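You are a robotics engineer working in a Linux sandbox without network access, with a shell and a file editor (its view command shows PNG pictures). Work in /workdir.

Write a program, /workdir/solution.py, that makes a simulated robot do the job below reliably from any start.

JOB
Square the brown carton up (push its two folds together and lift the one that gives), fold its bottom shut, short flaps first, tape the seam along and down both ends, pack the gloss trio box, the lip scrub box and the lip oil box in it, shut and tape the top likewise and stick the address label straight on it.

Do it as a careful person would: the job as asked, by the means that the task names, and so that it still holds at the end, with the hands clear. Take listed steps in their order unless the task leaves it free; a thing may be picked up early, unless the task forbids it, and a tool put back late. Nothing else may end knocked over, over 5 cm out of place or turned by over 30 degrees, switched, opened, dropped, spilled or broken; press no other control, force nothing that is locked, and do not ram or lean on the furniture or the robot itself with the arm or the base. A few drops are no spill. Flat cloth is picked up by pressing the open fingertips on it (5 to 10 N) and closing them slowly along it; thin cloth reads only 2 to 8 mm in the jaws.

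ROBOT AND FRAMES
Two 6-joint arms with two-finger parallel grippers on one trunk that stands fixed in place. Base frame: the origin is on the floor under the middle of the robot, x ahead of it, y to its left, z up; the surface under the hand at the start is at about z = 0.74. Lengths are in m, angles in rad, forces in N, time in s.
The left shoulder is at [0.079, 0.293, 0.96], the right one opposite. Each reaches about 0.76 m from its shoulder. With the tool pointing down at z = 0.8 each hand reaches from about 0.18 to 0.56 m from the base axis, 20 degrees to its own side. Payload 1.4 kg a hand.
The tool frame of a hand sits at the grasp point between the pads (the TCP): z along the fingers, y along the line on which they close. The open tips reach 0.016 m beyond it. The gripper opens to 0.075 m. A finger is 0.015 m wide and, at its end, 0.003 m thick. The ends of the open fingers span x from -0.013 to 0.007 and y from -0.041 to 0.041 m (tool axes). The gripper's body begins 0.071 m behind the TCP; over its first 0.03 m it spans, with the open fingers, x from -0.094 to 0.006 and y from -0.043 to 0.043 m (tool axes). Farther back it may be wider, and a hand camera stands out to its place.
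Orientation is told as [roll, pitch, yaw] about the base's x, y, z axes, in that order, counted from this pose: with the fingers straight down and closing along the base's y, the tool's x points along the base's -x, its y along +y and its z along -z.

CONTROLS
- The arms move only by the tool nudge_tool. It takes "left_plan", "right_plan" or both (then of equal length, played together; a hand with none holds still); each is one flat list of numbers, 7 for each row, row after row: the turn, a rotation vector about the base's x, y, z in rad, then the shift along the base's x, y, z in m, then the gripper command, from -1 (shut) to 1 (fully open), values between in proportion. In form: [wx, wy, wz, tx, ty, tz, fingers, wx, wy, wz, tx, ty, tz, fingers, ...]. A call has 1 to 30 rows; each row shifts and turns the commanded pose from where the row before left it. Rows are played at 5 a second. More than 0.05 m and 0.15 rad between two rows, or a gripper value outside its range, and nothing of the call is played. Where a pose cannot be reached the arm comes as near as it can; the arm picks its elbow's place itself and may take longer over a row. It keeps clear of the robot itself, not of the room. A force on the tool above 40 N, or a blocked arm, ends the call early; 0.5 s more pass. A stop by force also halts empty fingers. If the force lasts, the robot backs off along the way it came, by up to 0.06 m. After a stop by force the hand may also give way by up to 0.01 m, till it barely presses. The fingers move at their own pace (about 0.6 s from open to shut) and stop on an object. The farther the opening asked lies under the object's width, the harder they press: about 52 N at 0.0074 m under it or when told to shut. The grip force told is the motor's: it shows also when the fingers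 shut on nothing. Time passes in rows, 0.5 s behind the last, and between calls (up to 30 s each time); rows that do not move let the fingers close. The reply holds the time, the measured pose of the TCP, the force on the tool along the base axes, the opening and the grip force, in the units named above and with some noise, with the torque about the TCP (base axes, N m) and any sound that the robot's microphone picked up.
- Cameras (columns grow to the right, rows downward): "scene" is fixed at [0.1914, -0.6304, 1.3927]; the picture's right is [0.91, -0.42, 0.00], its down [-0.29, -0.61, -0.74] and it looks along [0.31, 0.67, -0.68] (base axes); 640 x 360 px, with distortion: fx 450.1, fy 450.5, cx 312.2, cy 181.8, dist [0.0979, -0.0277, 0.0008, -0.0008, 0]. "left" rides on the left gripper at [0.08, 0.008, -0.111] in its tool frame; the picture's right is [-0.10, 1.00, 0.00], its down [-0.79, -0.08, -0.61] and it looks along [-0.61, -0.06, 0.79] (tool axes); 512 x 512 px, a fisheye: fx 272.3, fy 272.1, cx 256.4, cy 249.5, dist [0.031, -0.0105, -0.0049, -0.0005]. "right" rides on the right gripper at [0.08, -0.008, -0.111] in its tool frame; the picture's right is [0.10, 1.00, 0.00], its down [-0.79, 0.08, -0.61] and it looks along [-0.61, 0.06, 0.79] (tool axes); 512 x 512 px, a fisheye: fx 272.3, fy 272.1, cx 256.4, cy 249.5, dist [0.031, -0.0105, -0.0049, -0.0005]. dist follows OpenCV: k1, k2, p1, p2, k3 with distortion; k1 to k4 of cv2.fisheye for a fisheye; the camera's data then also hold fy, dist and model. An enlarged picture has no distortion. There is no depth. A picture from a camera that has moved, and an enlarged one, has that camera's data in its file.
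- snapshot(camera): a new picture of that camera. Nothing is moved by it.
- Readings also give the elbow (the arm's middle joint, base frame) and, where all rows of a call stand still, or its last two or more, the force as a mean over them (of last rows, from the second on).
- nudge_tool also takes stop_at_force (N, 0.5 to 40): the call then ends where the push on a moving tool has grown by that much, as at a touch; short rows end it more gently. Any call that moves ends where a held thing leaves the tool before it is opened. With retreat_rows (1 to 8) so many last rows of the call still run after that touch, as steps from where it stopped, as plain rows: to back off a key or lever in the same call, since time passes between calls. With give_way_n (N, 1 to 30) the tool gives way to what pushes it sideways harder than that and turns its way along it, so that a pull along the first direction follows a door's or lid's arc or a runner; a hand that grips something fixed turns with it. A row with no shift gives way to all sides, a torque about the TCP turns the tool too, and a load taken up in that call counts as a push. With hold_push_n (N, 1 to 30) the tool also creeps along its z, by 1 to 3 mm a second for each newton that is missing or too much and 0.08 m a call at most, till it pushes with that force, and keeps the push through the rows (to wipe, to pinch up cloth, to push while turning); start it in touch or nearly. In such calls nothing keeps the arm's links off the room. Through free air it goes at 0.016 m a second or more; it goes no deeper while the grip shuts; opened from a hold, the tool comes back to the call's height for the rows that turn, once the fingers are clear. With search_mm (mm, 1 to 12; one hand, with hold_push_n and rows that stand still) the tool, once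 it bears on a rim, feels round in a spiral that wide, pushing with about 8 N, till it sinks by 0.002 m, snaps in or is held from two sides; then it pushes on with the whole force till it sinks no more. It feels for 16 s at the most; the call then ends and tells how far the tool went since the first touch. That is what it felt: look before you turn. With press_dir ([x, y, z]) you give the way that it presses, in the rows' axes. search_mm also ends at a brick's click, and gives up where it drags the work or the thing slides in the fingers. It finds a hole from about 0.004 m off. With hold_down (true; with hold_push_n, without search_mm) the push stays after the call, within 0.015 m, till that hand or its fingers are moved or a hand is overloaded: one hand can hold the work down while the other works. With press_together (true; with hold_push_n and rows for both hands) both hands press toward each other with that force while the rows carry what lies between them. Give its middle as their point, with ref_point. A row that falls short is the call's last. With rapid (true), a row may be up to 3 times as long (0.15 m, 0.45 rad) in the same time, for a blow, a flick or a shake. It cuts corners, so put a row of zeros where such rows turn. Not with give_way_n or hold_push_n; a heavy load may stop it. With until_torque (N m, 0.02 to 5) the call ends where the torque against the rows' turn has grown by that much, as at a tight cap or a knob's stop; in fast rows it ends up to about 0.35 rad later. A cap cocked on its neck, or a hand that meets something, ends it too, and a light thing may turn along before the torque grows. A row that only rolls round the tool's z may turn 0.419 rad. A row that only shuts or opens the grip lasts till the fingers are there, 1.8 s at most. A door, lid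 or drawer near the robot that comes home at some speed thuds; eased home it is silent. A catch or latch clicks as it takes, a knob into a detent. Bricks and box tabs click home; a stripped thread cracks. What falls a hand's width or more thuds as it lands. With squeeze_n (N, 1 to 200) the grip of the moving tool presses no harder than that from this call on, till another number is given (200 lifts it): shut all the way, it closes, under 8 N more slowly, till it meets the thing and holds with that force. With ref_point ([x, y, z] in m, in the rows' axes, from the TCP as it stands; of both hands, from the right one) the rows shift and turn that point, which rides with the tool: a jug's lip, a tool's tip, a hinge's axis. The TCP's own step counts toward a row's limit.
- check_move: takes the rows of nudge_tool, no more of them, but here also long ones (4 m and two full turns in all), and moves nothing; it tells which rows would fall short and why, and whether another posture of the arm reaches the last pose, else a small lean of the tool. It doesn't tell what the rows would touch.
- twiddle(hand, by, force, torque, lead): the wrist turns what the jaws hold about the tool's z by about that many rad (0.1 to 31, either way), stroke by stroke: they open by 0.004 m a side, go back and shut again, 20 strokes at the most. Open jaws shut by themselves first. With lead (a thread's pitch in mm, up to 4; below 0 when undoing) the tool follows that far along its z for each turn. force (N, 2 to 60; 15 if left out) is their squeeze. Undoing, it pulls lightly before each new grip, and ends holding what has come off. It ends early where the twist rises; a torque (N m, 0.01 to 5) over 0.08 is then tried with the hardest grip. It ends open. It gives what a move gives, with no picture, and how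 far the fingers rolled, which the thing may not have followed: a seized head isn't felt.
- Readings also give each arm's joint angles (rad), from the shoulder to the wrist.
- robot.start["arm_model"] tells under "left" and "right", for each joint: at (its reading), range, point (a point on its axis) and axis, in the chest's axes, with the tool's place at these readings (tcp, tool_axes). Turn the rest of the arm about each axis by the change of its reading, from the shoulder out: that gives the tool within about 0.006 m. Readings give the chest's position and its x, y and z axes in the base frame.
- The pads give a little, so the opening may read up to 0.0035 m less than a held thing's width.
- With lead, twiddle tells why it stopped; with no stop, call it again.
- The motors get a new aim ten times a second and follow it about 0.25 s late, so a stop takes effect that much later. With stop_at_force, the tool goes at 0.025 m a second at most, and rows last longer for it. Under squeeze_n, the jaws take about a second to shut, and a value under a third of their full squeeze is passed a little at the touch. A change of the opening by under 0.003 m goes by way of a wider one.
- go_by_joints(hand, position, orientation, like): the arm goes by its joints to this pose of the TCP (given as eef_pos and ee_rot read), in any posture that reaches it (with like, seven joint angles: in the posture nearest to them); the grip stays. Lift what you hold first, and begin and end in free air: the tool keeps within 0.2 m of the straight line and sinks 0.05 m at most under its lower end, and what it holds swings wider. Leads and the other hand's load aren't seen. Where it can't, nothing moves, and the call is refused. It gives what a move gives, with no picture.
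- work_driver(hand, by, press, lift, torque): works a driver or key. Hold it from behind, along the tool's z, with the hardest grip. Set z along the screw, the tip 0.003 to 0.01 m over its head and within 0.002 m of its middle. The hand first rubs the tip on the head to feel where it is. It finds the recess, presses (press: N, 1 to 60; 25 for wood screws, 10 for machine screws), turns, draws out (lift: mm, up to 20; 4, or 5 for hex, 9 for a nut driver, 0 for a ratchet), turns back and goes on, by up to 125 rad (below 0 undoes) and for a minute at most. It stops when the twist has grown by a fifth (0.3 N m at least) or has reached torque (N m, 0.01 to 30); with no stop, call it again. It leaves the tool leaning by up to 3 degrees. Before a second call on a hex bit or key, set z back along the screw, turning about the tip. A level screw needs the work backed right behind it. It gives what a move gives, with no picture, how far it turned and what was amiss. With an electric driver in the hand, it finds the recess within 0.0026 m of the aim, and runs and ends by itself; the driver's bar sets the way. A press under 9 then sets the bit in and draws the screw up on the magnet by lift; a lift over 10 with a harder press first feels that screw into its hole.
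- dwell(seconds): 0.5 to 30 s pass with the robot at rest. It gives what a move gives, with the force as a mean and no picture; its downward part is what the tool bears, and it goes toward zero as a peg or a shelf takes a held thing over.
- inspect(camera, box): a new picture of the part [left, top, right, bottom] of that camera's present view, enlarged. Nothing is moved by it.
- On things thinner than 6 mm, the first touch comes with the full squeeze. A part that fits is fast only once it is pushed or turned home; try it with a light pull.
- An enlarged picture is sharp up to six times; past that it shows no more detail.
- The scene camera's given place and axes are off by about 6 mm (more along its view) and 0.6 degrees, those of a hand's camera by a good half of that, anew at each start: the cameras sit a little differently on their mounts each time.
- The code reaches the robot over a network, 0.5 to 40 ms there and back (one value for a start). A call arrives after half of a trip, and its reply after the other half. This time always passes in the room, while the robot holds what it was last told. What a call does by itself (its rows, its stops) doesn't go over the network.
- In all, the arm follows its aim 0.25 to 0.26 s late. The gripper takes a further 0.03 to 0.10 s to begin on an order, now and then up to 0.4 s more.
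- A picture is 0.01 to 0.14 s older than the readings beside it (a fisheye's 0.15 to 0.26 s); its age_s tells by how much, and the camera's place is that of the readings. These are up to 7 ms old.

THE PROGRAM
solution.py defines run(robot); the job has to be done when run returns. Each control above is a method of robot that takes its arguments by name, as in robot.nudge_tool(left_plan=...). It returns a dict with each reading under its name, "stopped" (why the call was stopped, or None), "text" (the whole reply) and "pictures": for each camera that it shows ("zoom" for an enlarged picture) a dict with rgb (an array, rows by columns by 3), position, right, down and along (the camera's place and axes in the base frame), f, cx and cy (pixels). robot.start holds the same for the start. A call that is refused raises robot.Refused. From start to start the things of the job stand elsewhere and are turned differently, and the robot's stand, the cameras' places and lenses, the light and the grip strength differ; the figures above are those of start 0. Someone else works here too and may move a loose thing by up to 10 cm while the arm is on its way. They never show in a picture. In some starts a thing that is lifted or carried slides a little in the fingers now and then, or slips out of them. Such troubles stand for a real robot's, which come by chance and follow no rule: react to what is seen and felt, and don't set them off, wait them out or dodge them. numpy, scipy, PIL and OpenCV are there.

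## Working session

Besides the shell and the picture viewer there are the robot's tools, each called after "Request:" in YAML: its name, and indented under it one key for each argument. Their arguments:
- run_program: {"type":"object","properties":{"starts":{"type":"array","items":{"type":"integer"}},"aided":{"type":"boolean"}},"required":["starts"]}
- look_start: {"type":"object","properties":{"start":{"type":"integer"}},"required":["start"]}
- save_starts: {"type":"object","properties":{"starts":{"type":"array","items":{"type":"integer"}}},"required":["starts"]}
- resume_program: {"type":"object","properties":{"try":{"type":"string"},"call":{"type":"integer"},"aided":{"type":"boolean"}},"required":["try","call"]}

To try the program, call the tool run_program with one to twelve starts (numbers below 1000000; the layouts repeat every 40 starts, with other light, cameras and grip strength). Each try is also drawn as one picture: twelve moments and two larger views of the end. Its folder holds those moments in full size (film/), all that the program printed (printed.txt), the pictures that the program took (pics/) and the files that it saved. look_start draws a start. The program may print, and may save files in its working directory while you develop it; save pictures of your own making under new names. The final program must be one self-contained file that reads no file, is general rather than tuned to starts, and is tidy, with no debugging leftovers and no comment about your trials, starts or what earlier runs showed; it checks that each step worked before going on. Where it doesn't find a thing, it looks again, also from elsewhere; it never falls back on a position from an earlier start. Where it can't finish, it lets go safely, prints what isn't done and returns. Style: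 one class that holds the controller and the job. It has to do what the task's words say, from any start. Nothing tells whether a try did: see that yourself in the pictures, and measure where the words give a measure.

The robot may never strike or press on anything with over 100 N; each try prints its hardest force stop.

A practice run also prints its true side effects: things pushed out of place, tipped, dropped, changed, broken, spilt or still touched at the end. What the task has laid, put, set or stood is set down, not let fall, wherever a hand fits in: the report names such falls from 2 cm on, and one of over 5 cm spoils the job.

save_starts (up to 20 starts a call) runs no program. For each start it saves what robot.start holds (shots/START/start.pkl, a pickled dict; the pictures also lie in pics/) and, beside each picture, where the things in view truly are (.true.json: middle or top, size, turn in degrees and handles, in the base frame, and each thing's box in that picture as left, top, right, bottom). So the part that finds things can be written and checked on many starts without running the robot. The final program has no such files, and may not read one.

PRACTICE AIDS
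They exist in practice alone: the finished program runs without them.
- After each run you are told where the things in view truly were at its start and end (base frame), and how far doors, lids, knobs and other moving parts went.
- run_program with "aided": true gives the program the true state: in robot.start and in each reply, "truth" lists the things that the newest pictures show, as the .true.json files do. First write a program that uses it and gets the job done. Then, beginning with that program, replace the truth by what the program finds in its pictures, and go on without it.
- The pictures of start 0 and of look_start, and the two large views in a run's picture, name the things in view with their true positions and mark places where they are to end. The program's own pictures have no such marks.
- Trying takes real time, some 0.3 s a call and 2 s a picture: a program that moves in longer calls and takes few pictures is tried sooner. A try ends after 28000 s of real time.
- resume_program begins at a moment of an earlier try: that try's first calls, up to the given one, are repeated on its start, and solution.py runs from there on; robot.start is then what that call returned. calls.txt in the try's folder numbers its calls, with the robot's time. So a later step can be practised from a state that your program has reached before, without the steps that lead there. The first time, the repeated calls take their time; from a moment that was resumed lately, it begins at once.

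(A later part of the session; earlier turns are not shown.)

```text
truly, at the start (base frame, m): brown carton middle [0.484, -0.186, 0.742], turned -53.0 degrees; gloss trio box middle [0.476, 0.091, 0.753], turned -19.0 degrees; brown carton inside top [0.448, -0.213, 0.823], turned -53.0 degrees; lip scrub box middle [0.491, 0.247, 0.76], turned -56.0 degrees; lip oil box middle [0.536, 0.359, 0.756], turned -99.0 degrees; address label middle [0.639, 0.096, 0.815], turned -99.0 degrees; brown carton left bottom flap middle [0.396, -0.216, 0.748], turned to 0.0 degrees (shut 90.0, open 0.0); brown carton front bottom flap middle [0.411, -0.242, 0.742], turned to 0.0 degrees (shut 90.0, open 0.0); brown carton left wall middle [0.465, -0.162, 0.748], turned to 2.0 degrees (shut 90.0, open 0.0); brown carton left top flap middle [0.535, -0.109, 0.748], turned to 0.0 degrees (shut 90.0, open 0.0); brown carton front top flap middle [0.556, -0.131, 0.742], turned to 0.0 degrees (shut 90.0, open 0.0); brown carton back bottom flap middle [0.508, -0.369, 0.751], turned to 0.0 degrees (shut 90.0, open 0.0); brown carton back wall middle [0.581, -0.313, 0.751], turned to 178.0 degrees (shut 90.0, open 0.0); brown carton back top flap middle [0.653, -0.258, 0.751], turned to 0.0 degrees (shut 90.0, open 0.0)
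truly, at the end (base frame, m): brown carton middle [0.375, -0.14, 0.792], turned 149.0 degrees; address label middle [0.435, -0.038, 0.845], turned -122.0 degrees; brown carton front top flap middle [0.397, -0.105, 0.843], turned to 90.4 degrees (shut 90.0, open 0.0); brown carton right top flap middle [0.358, -0.034, 0.838], turned to 92.3 degrees (shut 90.0, open 0.0); brown carton right wall middle [0.323, -0.012, 0.792], turned to 90.3 degrees (shut 90.0, open 0.0); red tape gun middle [0.516, -0.566, 0.769], turned -6.0 degrees; brown carton back top flap middle [0.44, -0.036, 0.843], turned to 90.4 degrees (shut 90.0, open 0.0); brown carton back wall middle [0.462, -0.001, 0.792], turned to 89.7 degrees (shut 90.0, open 0.0); brown carton left top flap middle [0.479, -0.107, 0.837], turned to 93.2 degrees (shut 90.0, open 0.0); brown carton left wall middle [0.514, -0.129, 0.792], turned to 90.3 degrees (shut 90.0, open 0.0); brown carton front bottom flap middle [0.397, -0.105, 0.742], turned to 90.0 degrees (shut 90.0, open 0.0); brown carton back bottom flap middle [0.44, -0.036, 0.742], turned to 90.0 degrees (shut 90.0, open 0.0)
truly, parts that move: brown carton left bottom flap turns from 90 (shut) to 0 (open) degrees: 0 at the start, 0 to 156.3 on the way, 89.7 at the end; brown carton front bottom flap turns from 90 (shut) to 0 (open) degrees: 0 at the start, -1.2 to 90.7 on the way, 90 at the end; brown carton left wall turns from 90 (shut) to 0 (open) degrees: 2 at the start, 2 to 135 on the way, 90.3 at the end; brown carton left top flap turns from 90 (shut) to 0 (open) degrees: 0 at the start, -1.4 to 153.6 on the way, 93.2 at the end; brown carton front top flap turns from 90 (shut) to 0 (open) degrees: 0 at the start, -34.8 to 90.6 on the way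, 90.4 at the end; brown carton back bottom flap turns from 90 (shut) to 0 (open) degrees: 0 at the start, -9.3 to 90.6 on the way, 90 at the end; brown carton back wall turns from 90 (shut) to 0 (open) degrees: 178 at the start, 45 to 178 on the way, 89.7 at the end; brown carton back top flap turns from 90 (shut) to 0 (open) degrees: 0 at the start, -29.6 to 90.5 on the way, 90.4 at the end

start 482: the program ran to its end; ended at 1564 s after 748 calls; force stops 0; side effects: none; picture: runs/065_start482/film.png
truly, at the start (base frame, m): gloss trio box middle [0.502, 0.077, 0.753], turned -14.0 degrees; brown carton inside top [0.423, -0.163, 0.823], turned -111.0 degrees; lip scrub box middle [0.272, 0.04, 0.76], turned -80.0 degrees; lip oil box middle [0.38, 0.081, 0.756], turned -100.0 degrees; address label middle [0.539, 0.219, 0.815], turned -78.0 degrees; brown carton front bottom flap middle [0.379, -0.146, 0.742], turned to 0.0 degrees (shut 90.0, open 0.0); brown carton left bottom flap middle [0.394, -0.12, 0.748], turned to 0.0 degrees (shut 90.0, open 0.0); brown carton left wall middle [0.475, -0.151, 0.748], turned to 2.0 degrees (shut 90.0, open 0.0); brown carton back bottom flap middle [0.322, -0.296, 0.751], turned to 0.0 degrees (shut 90.0, open 0.0); brown carton back wall middle [0.407, -0.328, 0.751], turned to 178.0 degrees (shut 90.0, open 0.0); brown carton left top flap middle [0.557, -0.183, 0.748], turned to 0.0 degrees (shut 90.0, open 0.0); brown carton front top flap middle [0.55, -0.212, 0.742], turned to 0.0 degrees (shut 90.0, open 0.0); brown carton back top flap middle [0.492, -0.361, 0.751], turned to 0.0 degrees (shut 90.0, open 0.0); label feeder middle [0.565, 0.224, 0.777], turned -78.0 degrees
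truly, at the end (base frame, m): brown carton middle [0.368, -0.116, 0.792], turned 147.0 degrees; address label middle [0.426, -0.014, 0.845], turned -123.0 degrees; brown carton right top flap middle [0.352, -0.007, 0.837], turned to 92.4 degrees (shut 90.0, open 0.0); red tape gun middle [0.452, -0.563, 0.769], turned -7.0 degrees; brown carton right wall middle [0.317, 0.014, 0.792], turned to 89.3 degrees (shut 90.0, open 0.0); label feeder middle [0.565, 0.224, 0.777], turned -78.0 degrees; brown carton back top flap middle [0.433, -0.011, 0.843], turned to 90.4 degrees (shut 90.0, open 0.0); brown carton back wall middle [0.455, 0.023, 0.792], turned to 90.7 degrees (shut 90.0, open 0.0); brown carton front top flap middle [0.39, -0.081, 0.843], turned to 90.4 degrees (shut 90.0, open 0.0); brown carton left top flap middle [0.471, -0.085, 0.837], turned to 93.5 degrees (shut 90.0, open 0.0); brown carton left wall middle [0.506, -0.107, 0.792], turned to 89.3 degrees (shut 90.0, open 0.0); brown carton front bottom flap middle [0.39, -0.081, 0.742], turned to 90.0 degrees (shut 90.0, open 0.0)
truly, parts that move: brown carton front bottom flap turns from 90 (shut) to 0 (open) degrees: 0 at the start, -1.3 to 90.7 on the way, 90 at the end; brown carton left bottom flap turns from 90 (shut) to 0 (open) degrees: 0 at the start, 0 to 155 on the way, 89.7 at the end; brown carton left wall turns from 90 (shut) to 0 (open) degrees: 2 at the start, 2 to 135 on the way, 89.3 at the end; brown carton back bottom flap turns from 90 (shut) to 0 (open) degrees: 0 at the start, -2.1 to 90.6 on the way, 90 at the end; brown carton back wall turns from 90 (shut) to 0 (open) degrees: 178 at the start, 45 to 178 on the way, 90.7 at the end; brown carton left top flap turns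 from 90 (shut) to 0 (open) degrees: 0 at the start, -0.6 to 154.1 on the way, 93.5 at the end; brown carton front top flap turns from 90 (shut) to 0 (open) degrees: 0 at the start, -30.1 to 90.6 on the way, 90.4 at the end; brown carton back top flap turns from 90 (shut) to 0 (open) degrees: 0 at the start, -29.4 to 90.6 on the way, 90.4 at the end

start 484: the program ran to its end; ended at 1558 s after 745 calls; force stops 0; side effects: none; picture: runs/065_start484/film.png
truly, at the start (base frame, m): brown carton middle [0.47, -0.093, 0.742], turned -60.0 degrees; gloss trio box middle [0.403, 0.26, 0.753], turned 95.0 degrees; brown carton inside top [0.432, -0.115, 0.823], turned -60.0 degrees; lip scrub box middle [0.525, 0.157, 0.76], turned 168.0 degrees; lip oil box middle [0.62, 0.084, 0.756], turned -116.0 degrees; address label middle [0.681, 0.262, 0.815], turned -69.0 degrees; brown carton left bottom flap middle [0.38, -0.111, 0.748], turned to 0.0 degrees (shut 90.0, open 0.0); brown carton front bottom flap middle [0.391, -0.138, 0.742], turned to 0.0 degrees (shut 90.0, open 0.0); brown carton left wall middle [0.455, -0.067, 0.748], turned to 2.0 degrees (shut 90.0, open 0.0); brown carton back bottom flap middle [0.472, -0.277, 0.751], turned to 0.0 degrees (shut 90.0, open 0.0); brown carton left top flap middle [0.531, -0.023, 0.748], turned to 0.0 degrees (shut 90.0, open 0.0); brown carton front top flap middle [0.549, -0.047, 0.742], turned to 0.0 degrees (shut 90.0, open 0.0); brown carton right bottom flap middle [0.49, -0.301, 0.745], turned to -0.0 degrees (shut 90.0, open 0.0); brown carton back wall middle [0.551, -0.231, 0.751], turned to 178.0 degrees (shut 90.0, open 0.0); brown carton right wall middle [0.566, -0.257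, 0.745], turned to 2.0 degrees (shut 90.0, open 0.0); brown carton back top flap middle [0.63, -0.185, 0.751], turned to 0.0 degrees (shut 90.0, open 0.0)
truly, at the end (base frame, m): brown carton middle [0.447, -0.122, 0.792], turned 149.0 degrees; address label middle [0.501, -0.019, 0.845], turned -120.0 degrees; brown carton right top flap middle [0.425, -0.013, 0.839], turned to 90.4 degrees (shut 90.0, open 0.0); brown carton right wall middle [0.389, 0.006, 0.792], turned to 87.8 degrees (shut 90.0, open 0.0); brown carton back top flap middle [0.504, -0.014, 0.843], turned to 90.2 degrees (shut 90.0, open 0.0); brown carton back wall middle [0.525, 0.021, 0.792], turned to 92.2 degrees (shut 90.0, open 0.0); brown carton front top flap middle [0.467, -0.087, 0.843], turned to 90.1 degrees (shut 90.0, open 0.0); red tape gun middle [0.595, -0.506, 0.769], turned -1.0 degrees; brown carton left top flap middle [0.546, -0.088, 0.839], turned to 90.0 degrees (shut 90.0, open 0.0)
truly, parts that move: brown carton left bottom flap turns from 90 (shut) to 0 (open) degrees: 0 at the start, 0 to 155.3 on the way, 89.7 at the end; brown carton front bottom flap turns from 90 (shut) to 0 (open) degrees: 0 at the start, -2.4 to 90.4 on the way, 90 at the end; brown carton left wall turns from 90 (shut) to 0 (open) degrees: 2 at the start, 2 to 135 on the way, 87.8 at the end; brown carton back bottom flap turns from 90 (shut) to 0 (open) degrees: 0 at the start, -4.2 to 90.4 on the way, 90 at the end; brown carton left top flap turns from 90 (shut) to 0 (open) degrees: 0 at the start, 0 to 147.1 on the way, 90 at the end; brown carton front top flap turns from 90 (shut) to 0 (open) degrees: 0 at the start, -31.9 to 90.3 on the way, 90.1 at the end; brown carton right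 bottom flap turns from 90 (shut) to 0 (open) degrees: -0 at the start, -0 to 153 on the way, 89.7 at the end; brown carton back wall turns from 90 (shut) to 0 (open) degrees: 178 at the start, 45 to 178 on the way, 92.2 at the end

start 487: the program ran to its end; ended at 1351 s after 648 calls; force stops 0; side effects: none; picture: runs/065_start487/film.png
truly, at the start (base frame, m): brown carton middle [0.437, -0.111, 0.742], turned -62.0 degrees; gloss trio box middle [0.34, 0.234, 0.753], turned -166.0 degrees; brown carton inside top [0.398, -0.132, 0.823], turned -62.0 degrees; lip scrub box middle [0.363, 0.123, 0.76], turned 21.0 degrees; lip oil box middle [0.479, 0.126, 0.756], turned 138.0 degrees; address label middle [0.59, 0.166, 0.815], turned -86.0 degrees; brown carton left bottom flap middle [0.346, -0.126, 0.748], turned to 0.0 degrees (shut 90.0, open 0.0); brown carton front bottom flap middle [0.357, -0.154, 0.742], turned to 0.0 degrees (shut 90.0, open 0.0); brown carton left wall middle [0.423, -0.085, 0.748], turned to 2.0 degrees (shut 90.0, open 0.0); brown carton back bottom flap middle [0.432, -0.295, 0.751], turned to 0.0 degrees (shut 90.0, open 0.0); brown carton left top flap middle [0.5, -0.044, 0.748], turned to 0.0 degrees (shut 90.0, open 0.0); brown carton right bottom flap middle [0.45, -0.32, 0.745], turned to -0.0 degrees (shut 90.0, open 0.0); brown carton back wall middle [0.513, -0.252, 0.751], turned to 178.0 degrees (shut 90.0, open 0.0); brown carton front top flap middle [0.518, -0.068, 0.742], turned to 0.0 degrees (shut 90.0, open 0.0); brown carton right wall middle [0.527, -0.279, 0.745], turned to 2.0 degrees (shut 90.0, open 0.0); label feeder middle [0.616, 0.168, 0.777], turned -86.0 degrees
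truly, at the end (base frame, m): brown carton middle [0.306, -0.002, 0.792], turned 90.0 degrees; gloss trio box middle [0.37, 0.003, 0.76], turned 88.0 degrees; lip scrub box middle [0.357, 0.002, 0.793], turned 2.0 degrees; lip oil box middle [0.42, 0.382, 0.756], turned 178.0 degrees; address label middle [0.59, 0.166, 0.815], turned -86.0 degrees; brown carton right top flap middle [0.387, 0.113, 0.88], turned to 1.1 degrees (shut 90.0, open 0.0); brown carton right wall middle [0.388, 0.114, 0.792], turned to 87.7 degrees (shut 90.0, open 0.0); red tape gun middle [0.435, -0.5, 0.769], turned 41.0 degrees; brown carton front top flap middle [0.295, -0.002, 0.882], turned to -15.6 degrees (shut 90.0, open 0.0); brown carton back top flap middle [0.478, 0.005, 0.883], turned to -11.6 degrees (shut 90.0, open 0.0); brown carton left top flap middle [0.388, -0.111, 0.88], turned to -1.0 degrees (shut 90.0, open 0.0); brown carton right bottom flap middle [0.389, 0.073, 0.746], turned to 89.9 degrees (shut 90.0, open 0.0); brown carton back wall middle [0.469, 0.005, 0.792], turned to 92.3 degrees (shut 90.0, open 0.0); brown carton left wall middle [0.388, -0.11, 0.792], turned to 87.7 degrees (shut 90.0, open 0.0); label feeder middle [0.616, 0.168, 0.777], turned -86.0 degrees; brown carton back bottom flap middle [0.429, 0.005, 0.742], turned to 90.0 degrees (shut 90.0, open 0.0)
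truly, parts that move: brown carton left bottom flap turns from 90 (shut) to 0 (open) degrees: 0 at the start, 0 to 155.1 on the way, 89.9 at the end; brown carton front bottom flap turns from 90 (shut) to 0 (open) degrees: 0 at the start, -1.6 to 90.4 on the way, 90.2 at the end; brown carton left wall turns from 90 (shut) to 0 (open) degrees: 2 at the start, 2 to 135 on the way, 87.7 at the end; brown carton back bottom flap turns from 90 (shut) to 0 (open) degrees: 0 at the start, -6.5 to 90.4 on the way, 90 at the end; brown carton left top flap turns from 90 (shut) to 0 (open) degrees: 0 at the start, -1.1 to 0 on the way, -1 at the end; brown carton right bottom flap turns from 90 (shut) to 0 (open) degrees: -0 at the start, -0 to 149.9 on the way, 89.9 at the end; brown carton back wall turns from 90 (shut) to 0 (open) degrees: 178 at the start, 45 to 178 on the way, 92.3 at the end; brown carton front top flap turns from 90 (shut) to 0 (open) degrees: 0 at the start, -33.7 to 3.9 on the way, -15.6 at the end
Trying to pack the lip oil box: the lip oil box is not in the jaws.
Trying to pack the lip oil box: the left arm cannot reach a place on its way.
Trying to pack the lip oil box: the left arm cannot reach a place on its way.
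Trying to pack the lip oil box: the left arm cannot reach a place on its way.
Trying to pack the lip oil box: the left arm cannot reach a place on its way.
Trying to pack the lip oil box: the left arm cannot reach a place on its way.
Trying to pack the lip oil box: a move was stopped (stopped in row 2 (left hand): the arm was blocked (hand on something outside); the commanded pose is now the measured one).
Not done: pack the lip oil box; fold the top's short flaps; fold the top's long flaps; tape the top; put the tape gun back; stick the label on

start 490: the program ran to its end; ended at 1540 s after 737 calls; force stops 0; side effects: none; picture: runs/065_start490/film.png
truly, at the start (base frame, m): brown carton middle [0.389, -0.069, 0.742], turned -89.0 degrees; gloss trio box middle [0.301, 0.168, 0.753], turned -110.0 degrees; brown carton inside top [0.345, -0.07, 0.823], turned -89.0 degrees; lip scrub box middle [0.567, 0.395, 0.76], turned 128.0 degrees; lip oil box middle [0.407, 0.194, 0.756], turned -104.0 degrees; address label middle [0.583, 0.23, 0.815], turned -104.0 degrees; brown carton left bottom flap middle [0.301, -0.04, 0.748], turned to 0.0 degrees (shut 90.0, open 0.0); brown carton front bottom flap middle [0.298, -0.071, 0.742], turned to 0.0 degrees (shut 90.0, open 0.0); brown carton left wall middle [0.389, -0.039, 0.748], turned to 2.0 degrees (shut 90.0, open 0.0); brown carton back bottom flap middle [0.301, -0.23, 0.751], turned to 0.0 degrees (shut 90.0, open 0.0); brown carton back wall middle [0.392, -0.229, 0.751], turned to 178.0 degrees (shut 90.0, open 0.0); brown carton right bottom flap middle [0.306, -0.261, 0.745], turned to -0.0 degrees (shut 90.0, open 0.0); brown carton left top flap middle [0.476, -0.037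, 0.748], turned to 0.0 degrees (shut 90.0, open 0.0); brown carton front top flap middle [0.481, -0.067, 0.742], turned to 0.0 degrees (shut 90.0, open 0.0); brown carton right wall middle [0.393, -0.259, 0.745], turned to 2.0 degrees (shut 90.0, open 0.0); brown carton back top flap middle [0.484, -0.227, 0.751], turned to 0.0 degrees (shut 90.0, open 0.0)
truly, at the end (base frame, m): brown carton middle [0.373, -0.101, 0.792], turned 149.0 degrees; address label middle [0.429, -0.001, 0.845], turned -121.0 degrees; red tape gun middle [0.437, -0.49, 0.769], turned 1.0 degrees; brown carton right wall middle [0.318, 0.028, 0.792], turned to 88.1 degrees (shut 90.0, open 0.0); brown carton back top flap middle [0.433, 0.006, 0.843], turned to 90.3 degrees (shut 90.0, open 0.0); brown carton back wall middle [0.454, 0.041, 0.792], turned to 91.9 degrees (shut 90.0, open 0.0); brown carton front top flap middle [0.394, -0.067, 0.843], turned to 90.2 degrees (shut 90.0, open 0.0); label feeder middle [0.608, 0.224, 0.777], turned -104.0 degrees; brown carton back bottom flap middle [0.433, 0.006, 0.742], turned to 90.0 degrees (shut 90.0, open 0.0); brown carton left top flap middle [0.474, -0.068, 0.839], turned to 90.4 degrees (shut 90.0, open 0.0); brown carton left wall middle [0.509, -0.088, 0.792], turned to 88.1 degrees (shut 90.0, open 0.0); brown carton front bottom flap middle [0.394, -0.067, 0.742], turned to 90.0 degrees (shut 90.0, open 0.0)
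truly, parts that move: brown carton left bottom flap turns from 90 (shut) to 0 (open) degrees: 0 at the start, 0 to 152.7 on the way, 89.7 at the end; brown carton front bottom flap turns from 90 (shut) to 0 (open) degrees: 0 at the start, -1.5 to 90.4 on the way, 90 at the end; brown carton left wall turns from 90 (shut) to 0 (open) degrees: 2 at the start, 2 to 131.2 on the way, 88.1 at the end; brown carton back bottom flap turns from 90 (shut) to 0 (open) degrees: 0 at the start, -4.2 to 90.4 on the way, 90 at the end; brown carton back wall turns from 90 (shut) to 0 (open) degrees: 178 at the start, 48.8 to 178 on the way, 91.9 at the end; brown carton right bottom flap turns from 90 (shut) to 0 (open) degrees: -0 at the start, -0 to 150.3 on the way, 89.7 at the end; brown carton left top flap turns from 90 (shut) to 0 (open) degrees: 0 at the start, -0.1 to 149.1 on the way, 90.4 at the end; brown carton front top flap turns from 90 (shut) to 0 (open) degrees: 0 at the start, -30.5 to 90.4 on the way, 90.2 at the end

start 492: the program ran to its end; ended at 1551 s after 751 calls; force stops 0; side effects: none; picture: runs/065_start492/film.png
truly, at the start (base frame, m): gloss trio box middle [0.253, -0.016, 0.753], turned -151.0 degrees; brown carton inside top [0.426, -0.106, 0.823], turned -125.0 degrees; lip scrub box middle [0.378, 0.294, 0.76], turned 49.0 degrees; lip oil box middle [0.533, 0.29, 0.756], turned 59.0 degrees; address label middle [0.537, 0.074, 0.815], turned -78.0 degrees; brown carton back bottom flap middle [0.296, -0.21, 0.751], turned to 0.0 degrees (shut 90.0, open 0.0); brown carton front bottom flap middle [0.388, -0.079, 0.742], turned to 0.0 degrees (shut 90.0, open 0.0); brown carton left bottom flap middle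 [0.408, -0.056, 0.748], turned to 0.0 degrees (shut 90.0, open 0.0); brown carton right bottom flap middle [0.282, -0.237, 0.745], turned to -0.0 degrees (shut 90.0, open 0.0); brown carton back wall middle [0.371, -0.262, 0.751], turned to 178.0 degrees (shut 90.0, open 0.0); brown carton left wall middle [0.48, -0.106, 0.748], turned to 2.0 degrees (shut 90.0, open 0.0); brown carton right wall middle [0.354, -0.287, 0.745], turned to 2.0 degrees (shut 90.0, open 0.0); brown carton back top flap middle [0.446, -0.314, 0.751], turned to 0.0 degrees (shut 90.0, open 0.0); label feeder middle [0.563, 0.08, 0.777], turned -78.0 degrees; brown carton front top flap middle [0.538, -0.183, 0.742], turned to 0.0 degrees (shut 90.0, open 0.0); brown carton left top flap middle [0.552, -0.156, 0.748], turned to 0.0 degrees (shut 90.0, open 0.0)
truly, at the end (base frame, m): brown carton middle [0.366, -0.256, 0.792], turned 146.0 degrees; address label middle [0.425, -0.156, 0.846], turned -124.0 degrees; brown carton front top flap middle [0.389, -0.223, 0.843], turned to 90.1 degrees (shut 90.0, open 0.0); brown carton left top flap middle [0.468, -0.228, 0.837], turned to 92.5 degrees (shut 90.0, open 0.0); brown carton right top flap middle [0.352, -0.146, 0.839], turned to 90.8 degrees (shut 90.0, open 0.0); red tape gun middle [0.414, -0.557, 0.769], turned 3.0 degrees; brown carton back top flap middle [0.431, -0.152, 0.843], turned to 90.3 degrees (shut 90.0, open 0.0); brown carton left wall middle [0.503, -0.25, 0.792], turned to 88.0 degrees (shut 90.0, open 0.0); brown carton right wall middle [0.317, -0.124, 0.792], turned to 88.0 degrees (shut 90.0, open 0.0); label feeder middle [0.563, 0.08, 0.777], turned -78.0 degrees; brown carton back wall middle [0.453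, -0.118, 0.792], turned to 92.0 degrees (shut 90.0, open 0.0)
truly, parts that move: brown carton back bottom flap turns from 90 (shut) to 0 (open) degrees: 0 at the start, -5.5 to 90.4 on the way, 90 at the end; brown carton front bottom flap turns from 90 (shut) to 0 (open) degrees: 0 at the start, -1.8 to 90.4 on the way, 90 at the end; brown carton left bottom flap turns from 90 (shut) to 0 (open) degrees: 0 at the start, 0 to 152.2 on the way, 89.7 at the end; brown carton right bottom flap turns from 90 (shut) to 0 (open) degrees: -0 at the start, -0 to 153.5 on the way, 89.7 at the end; brown carton back wall turns from 90 (shut) to 0 (open) degrees: 178 at the start, 45 to 178 on the way, 92 at the end; brown carton left wall turns from 90 (shut) to 0 (open) degrees: 2 at the start, 2 to 135 on the way, 88 at the end; brown carton right wall turns from 90 (shut) to 0 (open) degrees: 2 at the start, 2 to 135 on the way, 88 at the end; brown carton back top flap turns from 90 (shut) to 0 (open) degrees: 0 at the start, -29.4 to 90.4 on the way, 90.3 at the end

start 494: the program ran to its end; ended at 1505 s after 720 calls; force stops 0; side effects: none; picture: runs/065_start494/film.png
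truly, at the start (base frame, m): gloss trio box middle [0.375, 0.044, 0.753], turned 27.0 degrees; brown carton inside top [0.484, -0.18, 0.823], turned -121.0 degrees; lip scrub box middle [0.483, 0.262, 0.76], turned 103.0 degrees; lip oil box middle [0.364, 0.238, 0.756], turned -40.0 degrees; address label middle [0.628, 0.11, 0.815], turned -95.0 degrees; brown carton front bottom flap middle [0.444, -0.156, 0.742], turned to 0.0 degrees (shut 90.0, open 0.0); brown carton left bottom flap middle [0.462, -0.132, 0.748], turned to 0.0 degrees (shut 90.0, open 0.0); brown carton back bottom flap middle [0.362, -0.294, 0.751], turned to 0.0 degrees (shut 90.0, open 0.0); brown carton right bottom flap middle [0.351, -0.322, 0.745], turned to -0.0 degrees (shut 90.0, open 0.0); brown carton left wall middle [0.538, -0.176, 0.748], turned to 2.0 degrees (shut 90.0, open 0.0); brown carton back wall middle [0.441, -0.34, 0.751], turned to 178.0 degrees (shut 90.0, open 0.0); brown carton right wall middle [0.426, -0.366, 0.745], turned to 2.0 degrees (shut 90.0, open 0.0); brown carton left top flap middle [0.613, -0.221, 0.748], turned to 0.0 degrees (shut 90.0, open 0.0); brown carton front top flap middle [0.601, -0.249, 0.742], turned to 0.0 degrees (shut 90.0, open 0.0); label feeder middle [0.654, 0.108, 0.777], turned -95.0 degrees; brown carton back top flap middle [0.52, -0.386, 0.751], turned to 0.0 degrees (shut 90.0, open 0.0)
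truly, at the end (base frame, m): brown carton middle [0.372, -0.143, 0.792], turned 147.0 degrees; address label middle [0.43, -0.04, 0.845], turned -122.0 degrees; brown carton front top flap middle [0.394, -0.108, 0.843], turned to 90.2 degrees (shut 90.0, open 0.0); brown carton right wall middle [0.319, -0.012, 0.792], turned to 88.0 degrees (shut 90.0, open 0.0); red tape gun middle [0.482, -0.586, 0.769], turned 9.0 degrees; brown carton back top flap middle [0.433, -0.036, 0.843], turned to 90.3 degrees (shut 90.0, open 0.0); brown carton back wall middle [0.455, -0.002, 0.792], turned to 92.0 degrees (shut 90.0, open 0.0); brown carton left top flap middle [0.473, -0.111, 0.839], turned to 90.5 degrees (shut 90.0, open 0.0); brown carton left wall middle [0.508, -0.132, 0.792], turned to 88.0 degrees (shut 90.0, open 0.0); label feeder middle [0.654, 0.108, 0.777], turned -95.0 degrees
truly, parts that move: brown carton front bottom flap turns from 90 (shut) to 0 (open) degrees: 0 at the start, -0.9 to 90.4 on the way, 90 at the end; brown carton left bottom flap turns from 90 (shut) to 0 (open) degrees: 0 at the start, 0 to 153.6 on the way, 89.7 at the end; brown carton back bottom flap turns from 90 (shut) to 0 (open) degrees: 0 at the start, -5.1 to 90.5 on the way, 90 at the end; brown carton right bottom flap turns from 90 (shut) to 0 (open) degrees: -0 at the start, -0 to 153.1 on the way, 89.7 at the end; brown carton left wall turns from 90 (shut) to 0 (open) degrees: 2 at the start, 2 to 135 on the way, 88 at the end; brown carton back wall turns from 90 (shut) to 0 (open) degrees: 178 at the start, 45 to 178 on the way, 92 at the end; brown carton right wall turns from 90 (shut) to 0 (open) degrees: 2 at the start, 2 to 135 on the way, 88 at the end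; brown carton left top flap turns from 90 (shut) to 0 (open) degrees: 0 at the start, -1.4 to 149.2 on the way, 90.5 at the end
```

```bash
cd /workdir; cat lg.sh; ./lg.sh 065_start486 "STEP 1" 190 | head -70
```

```text
#!/bin/sh
# lg.sh RUN [from-pattern]: compact log
grep -v "^left_\|^right_\|^time\|^find\|^cal\|^lef$\|^chest\|^{'" runs/$1/log.txt | sed -n "/${2:-STEP 2}/,\$p" | grep -v "recognize.*0\.[3-9][0-9] 0\.[3-9][0-9] moved [0-9] " | sed 's/ the / /g; s/carton true //; s/flaps //; s/STEP \([0-9]*\) .* call/S\1/; s/ real.*//' | cut -c1-${3:-200}
S1 89 t155
  #32 recognize lip oil box 0.65 0.71 moved 11 err 7,-7 -0.0 at 681,19 -43 locate:1220
S2 114 t200
stopped 130 lay_flat:1561<open_tube:1580<square:1569 stopped in row 4 (right hand): force on tool passed its limit 
STOP slide:1436<lay_flat:1561 233.1 stopped in row 4 (right hand): force on tool passed its limit at 40 N (the readings are from after stop); commanded pose is now measured one
TROUBLE T a move was stopped (stopped in row 4 (right hand): force on tool passed its limit at 40 N (the readings are from after stop); commanded pose is now measured one) ['square:1569', 'o
  #36 recognize flat carton 0.63 0.30 moved 138 err -1,0 -0.2 at 356,-244 -126 locate:1220
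  #40 recognize flat carton 0.57 0.30 moved 202 err -3,2 -0.2 at 355,-245 -125 locate:1220
  #42 recognize flat carton 0.68 0.28 moved 3 err 0,2 0.0 at 357,-245 -124 locate:1220
stopped 179 lay_flat:1561<open_tube:1580<square:1569 stopped in row 3 (right hand): force on tool passed its limit 
STOP slide:1436<lay_flat:1561 319.6 stopped in row 3 (right hand): force on tool passed its limit at 41 N (the readings are from after stop); commanded pose is now measured one
TROUBLE T a move was stopped (stopped in row 3 (right hand): force on tool passed its limit at 41 N (the readings are from after stop); commanded pose is now measured one) ['square:1569', 'o
stopped 198 lay_flat:1561<open_tube:1580<square:1569 stopped in row 3 (right hand): force on tool passed its limit 
STOP slide:1436<lay_flat:1561 358.0 stopped in row 3 (right hand): force on tool passed its limit at 43 N (the readings are from after stop); commanded pose is now measured one
TROUBLE T a move was stopped (stopped in row 3 (right hand): force on tool passed its limit at 43 N (the readings are from after stop); commanded pose is now measured one) ['square:1569', 'o
  #46 recognize flat carton 0.70 0.29 moved 4 err -3,0 -0.2 at 354,-247 -125 locate:1220
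  #48 recognize flat carton 0.57 0.26 moved 199 err -2,3 -0.3 at 356,-246 -124 locate:1220
  #50 recognize flat carton 0.69 0.23 moved 3 err 0,3 0.1 at 358,-246 -123 locate:1220
stopped 238 lay_flat:1561<open_tube:1580<square:1569 stopped in row 2 (right hand): force on tool passed its limit 
STOP slide:1436<lay_flat:1561 430.2 stopped in row 2 (right hand): force on tool passed its limit at 43 N (the readings are from after stop); commanded pose is now measured one
TROUBLE T a move was stopped (stopped in row 2 (right hand): force on tool passed its limit at 43 N (the readings are from after stop); commanded pose is now measured one) ['square:1569', 'o
stopped 257 lay_flat:1561<open_tube:1580<square:1569 stopped in row 5 (left hand): force on tool passed its limit a
STOP slide:1436<lay_flat:1561 469.3 stopped in row 5 (left hand): force on tool passed its limit at 40 N (the readings are from after stop); commanded pose is now measured one
TROUBLE T a move was stopped (stopped in row 5 (left hand): force on tool passed its limit at 40 N (the readings are from after stop); commanded pose is now measured one) ['square:1569', 'op
stopped 277 lay_flat:1561<open_tube:1580<square:1569 stopped in row 3 (right hand): force on tool passed its limit 
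STOP slide:1436<lay_flat:1561 512.2 stopped in row 3 (right hand): force on tool passed its limit at 40 N (the readings are from after stop); commanded pose is now measured one
TROUBLE T a move was stopped (stopped in row 3 (right hand): force on tool passed its limit at 40 N (the readings are from after stop); commanded pose is now measured one) ['square:1569', 'o
stopped 297 lay_flat:1561<open_tube:1580<square:1569 stopped in row 2 (right hand): force on tool passed its limit 
STOP slide:1436<lay_flat:1561 553.8 stopped in row 2 (right hand): force on tool passed its limit at 41 N (the readings are from after stop); commanded pose is now measured one
TROUBLE T a move was stopped (stopped in row 2 (right hand): force on tool passed its limit at 41 N (the readings are from after stop); commanded pose is now measured one) ['square:1569', 'o
END call 307 t574
```

```bash
cd /workdir; cat src/c_move.py
```

```text
class Packer:
    """The controller and the job."""

    def __init__(self, robot):
        self.robot, self.reading = robot, robot.start
        self.rng = np.random.default_rng(0)
        self.error = {h: np.zeros(18) for h in HANDS}
        self.arm = dict(ARMS)
        self.wood = {h: np.zeros(3) for h in HANDS}
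        self.bias = {h: np.zeros(6) for h in HANDS}
        self.held = {h: None for h in HANDS}
        self.sent = {h: self.read_pose(h) for h in HANDS}
        self.target, self.mount = {}, {}
        for h in HANDS:
            self.stay(h, opening(self.width(h)))
        self.room = dict(FIXTURES)
        self.table_top = self.carton = self.gun_home = self.zone = None
        self.spots, self.heard, self.passes = {}, '', 0

    # ------------------------------------------------------------ moving

    def read_pose(self, h):
        R = Rotation.from_euler('xyz', self.reading[h + '_ee_rot']).as_matrix() * vec(-1, 1, -1)
        return np.array(self.reading[h + '_eef_pos']), R

    def joints(self, h):
        return inverse(ARMS[h], *self.read_pose(h))[0] + self.error[h][:6]

    def pose(self, h):
        return Way(*forward(self.arm[h], self.joints(h))[:2])

    def wanted(self, h):
        return Way(*forward(self.arm[h], self.target[h].q)[:2])

    def lag(self, h, at=TIP):
        """How far the tool's point `at` has still to go to where it is wanted."""
        wanted, pose = self.wanted(h), self.pose(h)
        return wanted.p + wanted.R @ at - pose.p - pose.R @ at

    def width(self, h):
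        return self.reading[h + '_grip_width']

    def stay(self, h, grip):
        """Makes the posture in which the arm stands its target."""
        self.target[h] = Target(self.joints(h), np.zeros(6), np.zeros(6), grip)
        self.bias[h] = np.zeros(6)

    def wait(self, seconds):
        self.reading = self.robot.dwell(seconds=seconds)

    def command_for(self, h, target):
        """The pose to send so that the soft joints come to rest at the target and exert its wrench."""
        J, held, sag = jacobian(self.arm[h], target.q), self.held[h], 0
        if held:
            arm = forward(self.arm[h], target.q)[1] @ held.balls[:, :3].mean(0)
            sag = held.weight * np.r_[EZ, np.cross(arm, EZ)] @ J / STIFFNESS
            sag = sag * min(.045 / length(J[:3] @ sag), 1)
        friction = FRICTION * vec(1, 1 + 1.05 * max(np.sin(target.q[1]), -.3), 1, 1, 1, 1)
        extra = self.bias[h] + friction * target.side + target.wrench @ J / STIFFNESS + sag
        if held:
            extra = extra * min((.063 + .003 * length(target.wrench[:2])) / length(J[:3] @ extra), 1)
        q = target.q - self.error[h][:6] + extra
        return forward(ARMS[h], np.clip(q, LIMITS[:, 0] + .005, LIMITS[:, 1] - .005))[:2]

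    def trim(self, h, free=(), at=TIP):
        """Makes up for what the joints trail by, but not for a trail of the point `at` along the directions `free`."""
        target = self.target[h]
        error = target.q - self.joints(h)
        if len(free):
            J = jacobian(self.arm[h], target.q)
            N = np.array(free) @ (J[:3] + np.cross(J[3:].T, self.wanted(h).R @ at).T)
            error = error - (N / STIFFNESS).T @ np.linalg.solve((N / STIFFNESS) @ N.T, N @ error)
        most = vec(4, 4, 4, 12, 12, 12) * DEG
        self.bias[h] = np.clip(self.bias[h] + .7 * error, -most, most)
        self.target[h] = target._replace(side=np.clip(target.side + error / (.4 * DEG), -1, 1))

    def settle(self, *hands):
        """Trims the arms till they stand where they are wanted."""
        for _ in range(4):
            off = [h for h in hands if length(self.lag(h)) > .004]
            for h in off:
                self.trim(h)
            if off:
                self.play([{h: self.target[h] for h in off}] * 2)

    @staticmethod
    def next_target(before, q, wrench, grip):
        return Target(q, np.clip(before.side + (q - before.q) / (.15 * DEG), -1, 1), wrench, grip)

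    def rows_for(self, targets):
        """Up to a call's rows for the targets: each hand's numbers, the poses that they command, and the target's index."""
        rows, sent = [], {h: self.sent[h] for h in targets[0]}
        for i, target in enumerate(targets[:30]):
            step = {}
            for h in sent:
                p, R = self.command_for(h, target[h])
                step[h] = np.r_[turn_of(R @ sent[h][1].T), p - sent[h][0]]
            n = int(max(max(length(x[:3]) / .149, length(x[3:]) / .0495) for x in step.values())) + 1
            if len(rows) + n > 30:
                break
            for _ in range(n):
                sent = {h: (sent[h][0] + x[3:] / n, turn(x[:3] / n) @ sent[h][1]) for h, x in step.items()}
                rows.append(({h: [*map(float, x / n), float(target[h].grip)] for h, x in step.items()}, sent, i))
        return rows

    def play(self, targets):
        """Sends a list of joint targets, one for each moving hand in each row.

        It goes on past a few rows that fall short, where an arm counts as blocked although it stands where it is wanted,
        and where the fingers only lose touch with a flap.
        """
        patience = 8
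        while targets:
            rows = self.rows_for(targets)
            self.reading = self.robot.nudge_tool(**{h + '_plan': [x for row in rows for x in row[0][h]] for h in targets[0]})
            self.heard += ''.join(re.findall('heard: .*', self.reading['text']))
            stop = self.reading['stopped'] or ''
            short = dict(re.findall(r'(left|right) hand out of reach.*?row (\d+)', self.reading['text']))
            lost_touch = re.findall(r'row (\d+).*left the tool', stop) * all(load is None for load in self.held.values())
            _, sent, i = rows[min(*map(int, [*short.values(), *lost_touch]), len(rows), 30) - 1]
            self.sent.update(sent)
            self.target.update(targets[i])
            if stop:
                self.sent = {h: self.read_pose(h) for h in HANDS}
                stands = 'blocked' in stop and all(length(self.lag(h)) < (.05 if self.held[h] else .02) for h in sent)
                if patience < 3 or not (stands or lost_touch):
                    for h in HANDS:
                        self.stay(h, self.target[h].grip)
                    raise Trouble(f'a move was stopped ({stop})')
                i, patience = i - (patience > 5), patience - 3
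            for h in short:
                self.bias[h] = np.zeros(6)
                self.reconcile(h, 1)
            targets, patience = targets[i + 1:], patience - len(short)
            if patience < 0:
                raise Trouble('an arm cannot follow its way')

    def move(self, paths, speed=.1, spin=.6, rest=1):
        """Moves the hands together along straight lines through their waypoints."""
        paths = {h: path if isinstance(path, list) else [path] for h, path in paths.items()}
        now, targets, count = {h: self.target[h] for h in paths}, [], max(map(len, paths.values()))
        for i in range(count):
            stretches, rows = {}, 1
            for h, path in paths.items():
                way, (p0, R0) = path[min(i, len(path) - 1)], forward(self.arm[h], now[h].q)[:2]
                p, R = p0 if way.p is None else way.p, R0 if way.R is None else way.R
                force = np.zeros(3) if way.force is None else way.force
                start, rotation = p0 + R0 @ way.at, turn_of(R @ R0.T)
                shift, change = p + R @ way.at - start, np.r_[force, np.cross(R @ way.at, force)] - now[h].wrench
                stretches[h] = way, start, shift, R0, rotation, now[h], change
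                rows = max(rows, 5 * length(shift) / speed, 5 * length(rotation) / spin, length(change[:3]) / 4)
            for t in pace(rows, i == count - 1):
                for h, (way, start, shift, R0, rotation, first, change) in stretches.items():
                    R = turn(rotation * t) @ R0
                    q, margin = inverse(self.arm[h], start + shift * t - R @ way.at, R)
                    if margin < -4 * DEG:
                        raise Trouble(f'the {h} arm cannot reach a place on its way')
                    grip = first.grip if way.grip is None else way.grip
                    now[h] = self.next_target(now[h], q, first.wrench + change * t, grip)
                targets.append(dict(now))
        self.play(targets + targets[-1:] * rest)

    def jaws(self, h, grip):
        self.play([{h: self.target[h]._replace(grip=grip)}] * 5)

    def balls(self, h, q=None, grip=None):
        target = self.target[h]
        return arm_balls(self.arm[h], target.q if q is None else q, target.grip if grip is None else grip,
                         self.held[h] and self.held[h].balls)

    def clearance(self, h, q, grip=None, ignore=(), touching=False):
        """Least distance of the arm in the postures q from the room and the other arm."""
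        centres, radii = self.balls(h, q, grip)
        if touching:
            radii[FINGER_ENDS] = -1
        joints, t = forward(self.arm[h], q)[2], np.linspace(0, 1, 5)[:, None]
        boxes = [box for name, box in self.room.items() if not name.startswith(ignore)]
        gaps = [(box_gap(box, centres) - radii).min(-1) for box in boxes]
        gaps.append(ball_gap((centres[..., :-11, :], radii[:-11]), (joints[..., 1:2, :] * (1 - t) + joints[..., 2:3, :] * t, t[:, 0] * 0 + .052)))
        gaps.append(dot(joints[..., 4, :] - self.arm[h].root, heading(q[..., :1] / DEG)) - .08)
        if 'arm' not in ignore:
            gaps.append(ball_gap((centres, radii), self.balls(OTHER[h])) - .01)
        return np.min(gaps, 0)

    def postures(self, h, paths):
        return inverse(self.arm[h], np.array([[way.p for way in path] for path in paths]),
                       np.array([[way.R for way in path] for path in paths]))

    def rate(self, h, paths, ignore=(), room=.015):
        """For each path: 1 where it keeps well off the joints' limits and the room, below 0 where it does not."""
        q, margin = self.postures(h, paths)
        score = np.minimum(margin.min(1) / (20 * DEG), 1)
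        score[np.abs(np.diff(q, axis=1)).max((1, 2), initial=0) > 2.2] = -1
        some = score > 0
        if some.any():
            gap = self.clearance(h, q[some], paths[0][0].grip, ignore, True).min(1)
            score[some] = np.minimum(score[some], gap / room)
        return score

    def best_of(self, h, options, path_of, ignore=(), room=.015):
        """The best rating of an option's path, earlier options being preferred, and that option."""
        score = self.rate(h, [path_of(option) for option in options], ignore, room) - np.linspace(0, .3, len(options))
        return score.max(), options[score.argmax()]

    def choose(self, h, options, path_of, ignore=(), room=.015):
        score, option = self.best_of(h, options, path_of, ignore, room)
        if score < -.45:
            raise Trouble(f'the {h} hand finds no room for its work')
        return option

    def rate_pair(self, options, path_of, ignore=(), room=.015):
        """The best rating of two paths that the hands follow together, and each hand's option for it."""
        kept, scores, balls = [], [], []
        for h in HANDS:
            paths = [path_of(h, option) for option in options[h]]
            score = self.rate(h, paths, ignore + ('arm',), room) - np.linspace(0, .3, len(paths))
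            best = np.argsort(-score)[:30]
            kept.append([options[h][i] for i in best])
            scores.append(score[best])
            balls.append(self.balls(h, self.postures(h, [paths[i] for i in best])[0], paths[0][0].grip))
        gaps = np.array([ball_gap((centres, balls[0][1]), balls[1]).min(-1) for centres in balls[0][0]])
        worst = np.minimum(np.minimum.outer(*scores), gaps / .025)
        i, j = np.unravel_index(np.argmax(worst + .1 * np.add.outer(*scores)), worst.shape)
        return worst[i, j], {'left': kept[0][i], 'right': kept[1][j]}

    def choose_pair(self, options, path_of, ignore=(), room=.015):
        score, chosen = self.rate_pair(options, path_of, ignore, room)
        if score < -.4:
            raise Trouble('the two hands find no room for their work')
        return chosen

    def route(self, h, goal, grip):
        """The postures by which the arm gets to the goal and keeps off everything; a load is carried low."""
        start, t = self.target[h].q, np.linspace(0, 1, 16)[:, None]
        ends = self.clearance(h, np.array([start, goal]), grip)

        def cost(*via):
            legs = list(zip((start, *via), (*via, goal)))
            q = np.concatenate([a + (b - a) * t for a, b in legs])
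            p = forward(self.arm[h], q)[0]
            need = np.minimum(ends[0] + .3 * length(p - p[0]), ends[1] + .3 * length(p - p[-1])) - .003
            lack = (np.minimum(need, .03) - self.clearance(h, q, grip)).max()
            return max(lack, 0), sum(np.abs(b - a).max() for a, b in legs) + (5 * p[:, 2].max() if self.held[h] else 0)

        best, best_via = cost(), []
        for i in range(600):
            if best[0] == 0 and (i == 0 or i > (200 if self.held[h] else 50)):
                break
            if len(best_via) and i % 2:
                around, spread = best_via, .3
            else:
                shares = vec(.5) if i % 4 else vec(.1, .9)
                around, spread = start + (goal - start) * shares[:, None] + vec(0, -.15, -.1, 0, 0, 0), 1
            via = around + spread * vec(.3, .35, .35, .35, .3, .15) * self.rng.normal(size=around.shape)
            via = np.clip(via, LIMITS[:, 0] + .25, LIMITS[:, 1] - .25)
            tried = cost(*via)
            if tried < best:
                best, best_via = tried, via
        if best[0] > .015:
            raise Trouble(f'the {h} arm finds no free way')
        return [*best_via, goal]

    def go(self, h, way, spin=.9):
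        """Takes the hand through free air to the waypoint."""
        goal, margin = inverse(self.arm[h], way.p, way.R)
        if margin < -2 * DEG:
            raise Trouble(f'the {h} arm cannot reach its place')
        now, targets = self.target[h], []
        grip = now.grip if way.grip is None or self.held[h] else way.grip
        self.bias[h] = np.zeros(6)
        for q in self.route(h, goal, max(grip, now.grip)):
            q0 = now.q
            rows = max(5 * (np.abs(q - q0) * vec(1, 1, 1, .8, .8, .7)).max() / spin,
                       length(forward(self.arm[h], q)[0] - forward(self.arm[h], q0)[0]) / (.06 * spin), 1)
            for t in pace(rows, q is goal):
                now = self.next_target(now, q0 + (q - q0) * t, np.zeros(6), grip)
                targets.append({h: now})
        self.play(targets + targets[-1:])
        self.reconcile(h, .1 if self.held[h] else .2)

    def reconcile(self, h, share):
        """Draws the record of the commanded pose, which rows only add to, toward the pose that the arm bears out."""
        (p, R), (p0, R0) = self.command_for(h, self.target[h]._replace(q=self.joints(h))), self.sent[h]
        self.sent[h] = p0 + share * (p - p0), turn(share * turn_of(R @ R0.T)) @ R0

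    def meet(self, ways):
        """Takes the hands to their waypoints one after the other; the second makes way for the first if need be."""
        first, way = next(iter(ways.items()))
        if ball_gap(self.balls(first, inverse(self.arm[first], way.p, way.R)[0]), self.balls(OTHER[first])) < .03:
            self.rest(OTHER[first])
        for h, way in ways.items():
            self.go(h, way)
        self.settle(*ways)

    def arrive(self, h, way, spin=.9):
        self.go(h, way, spin)
        self.settle(h)
```

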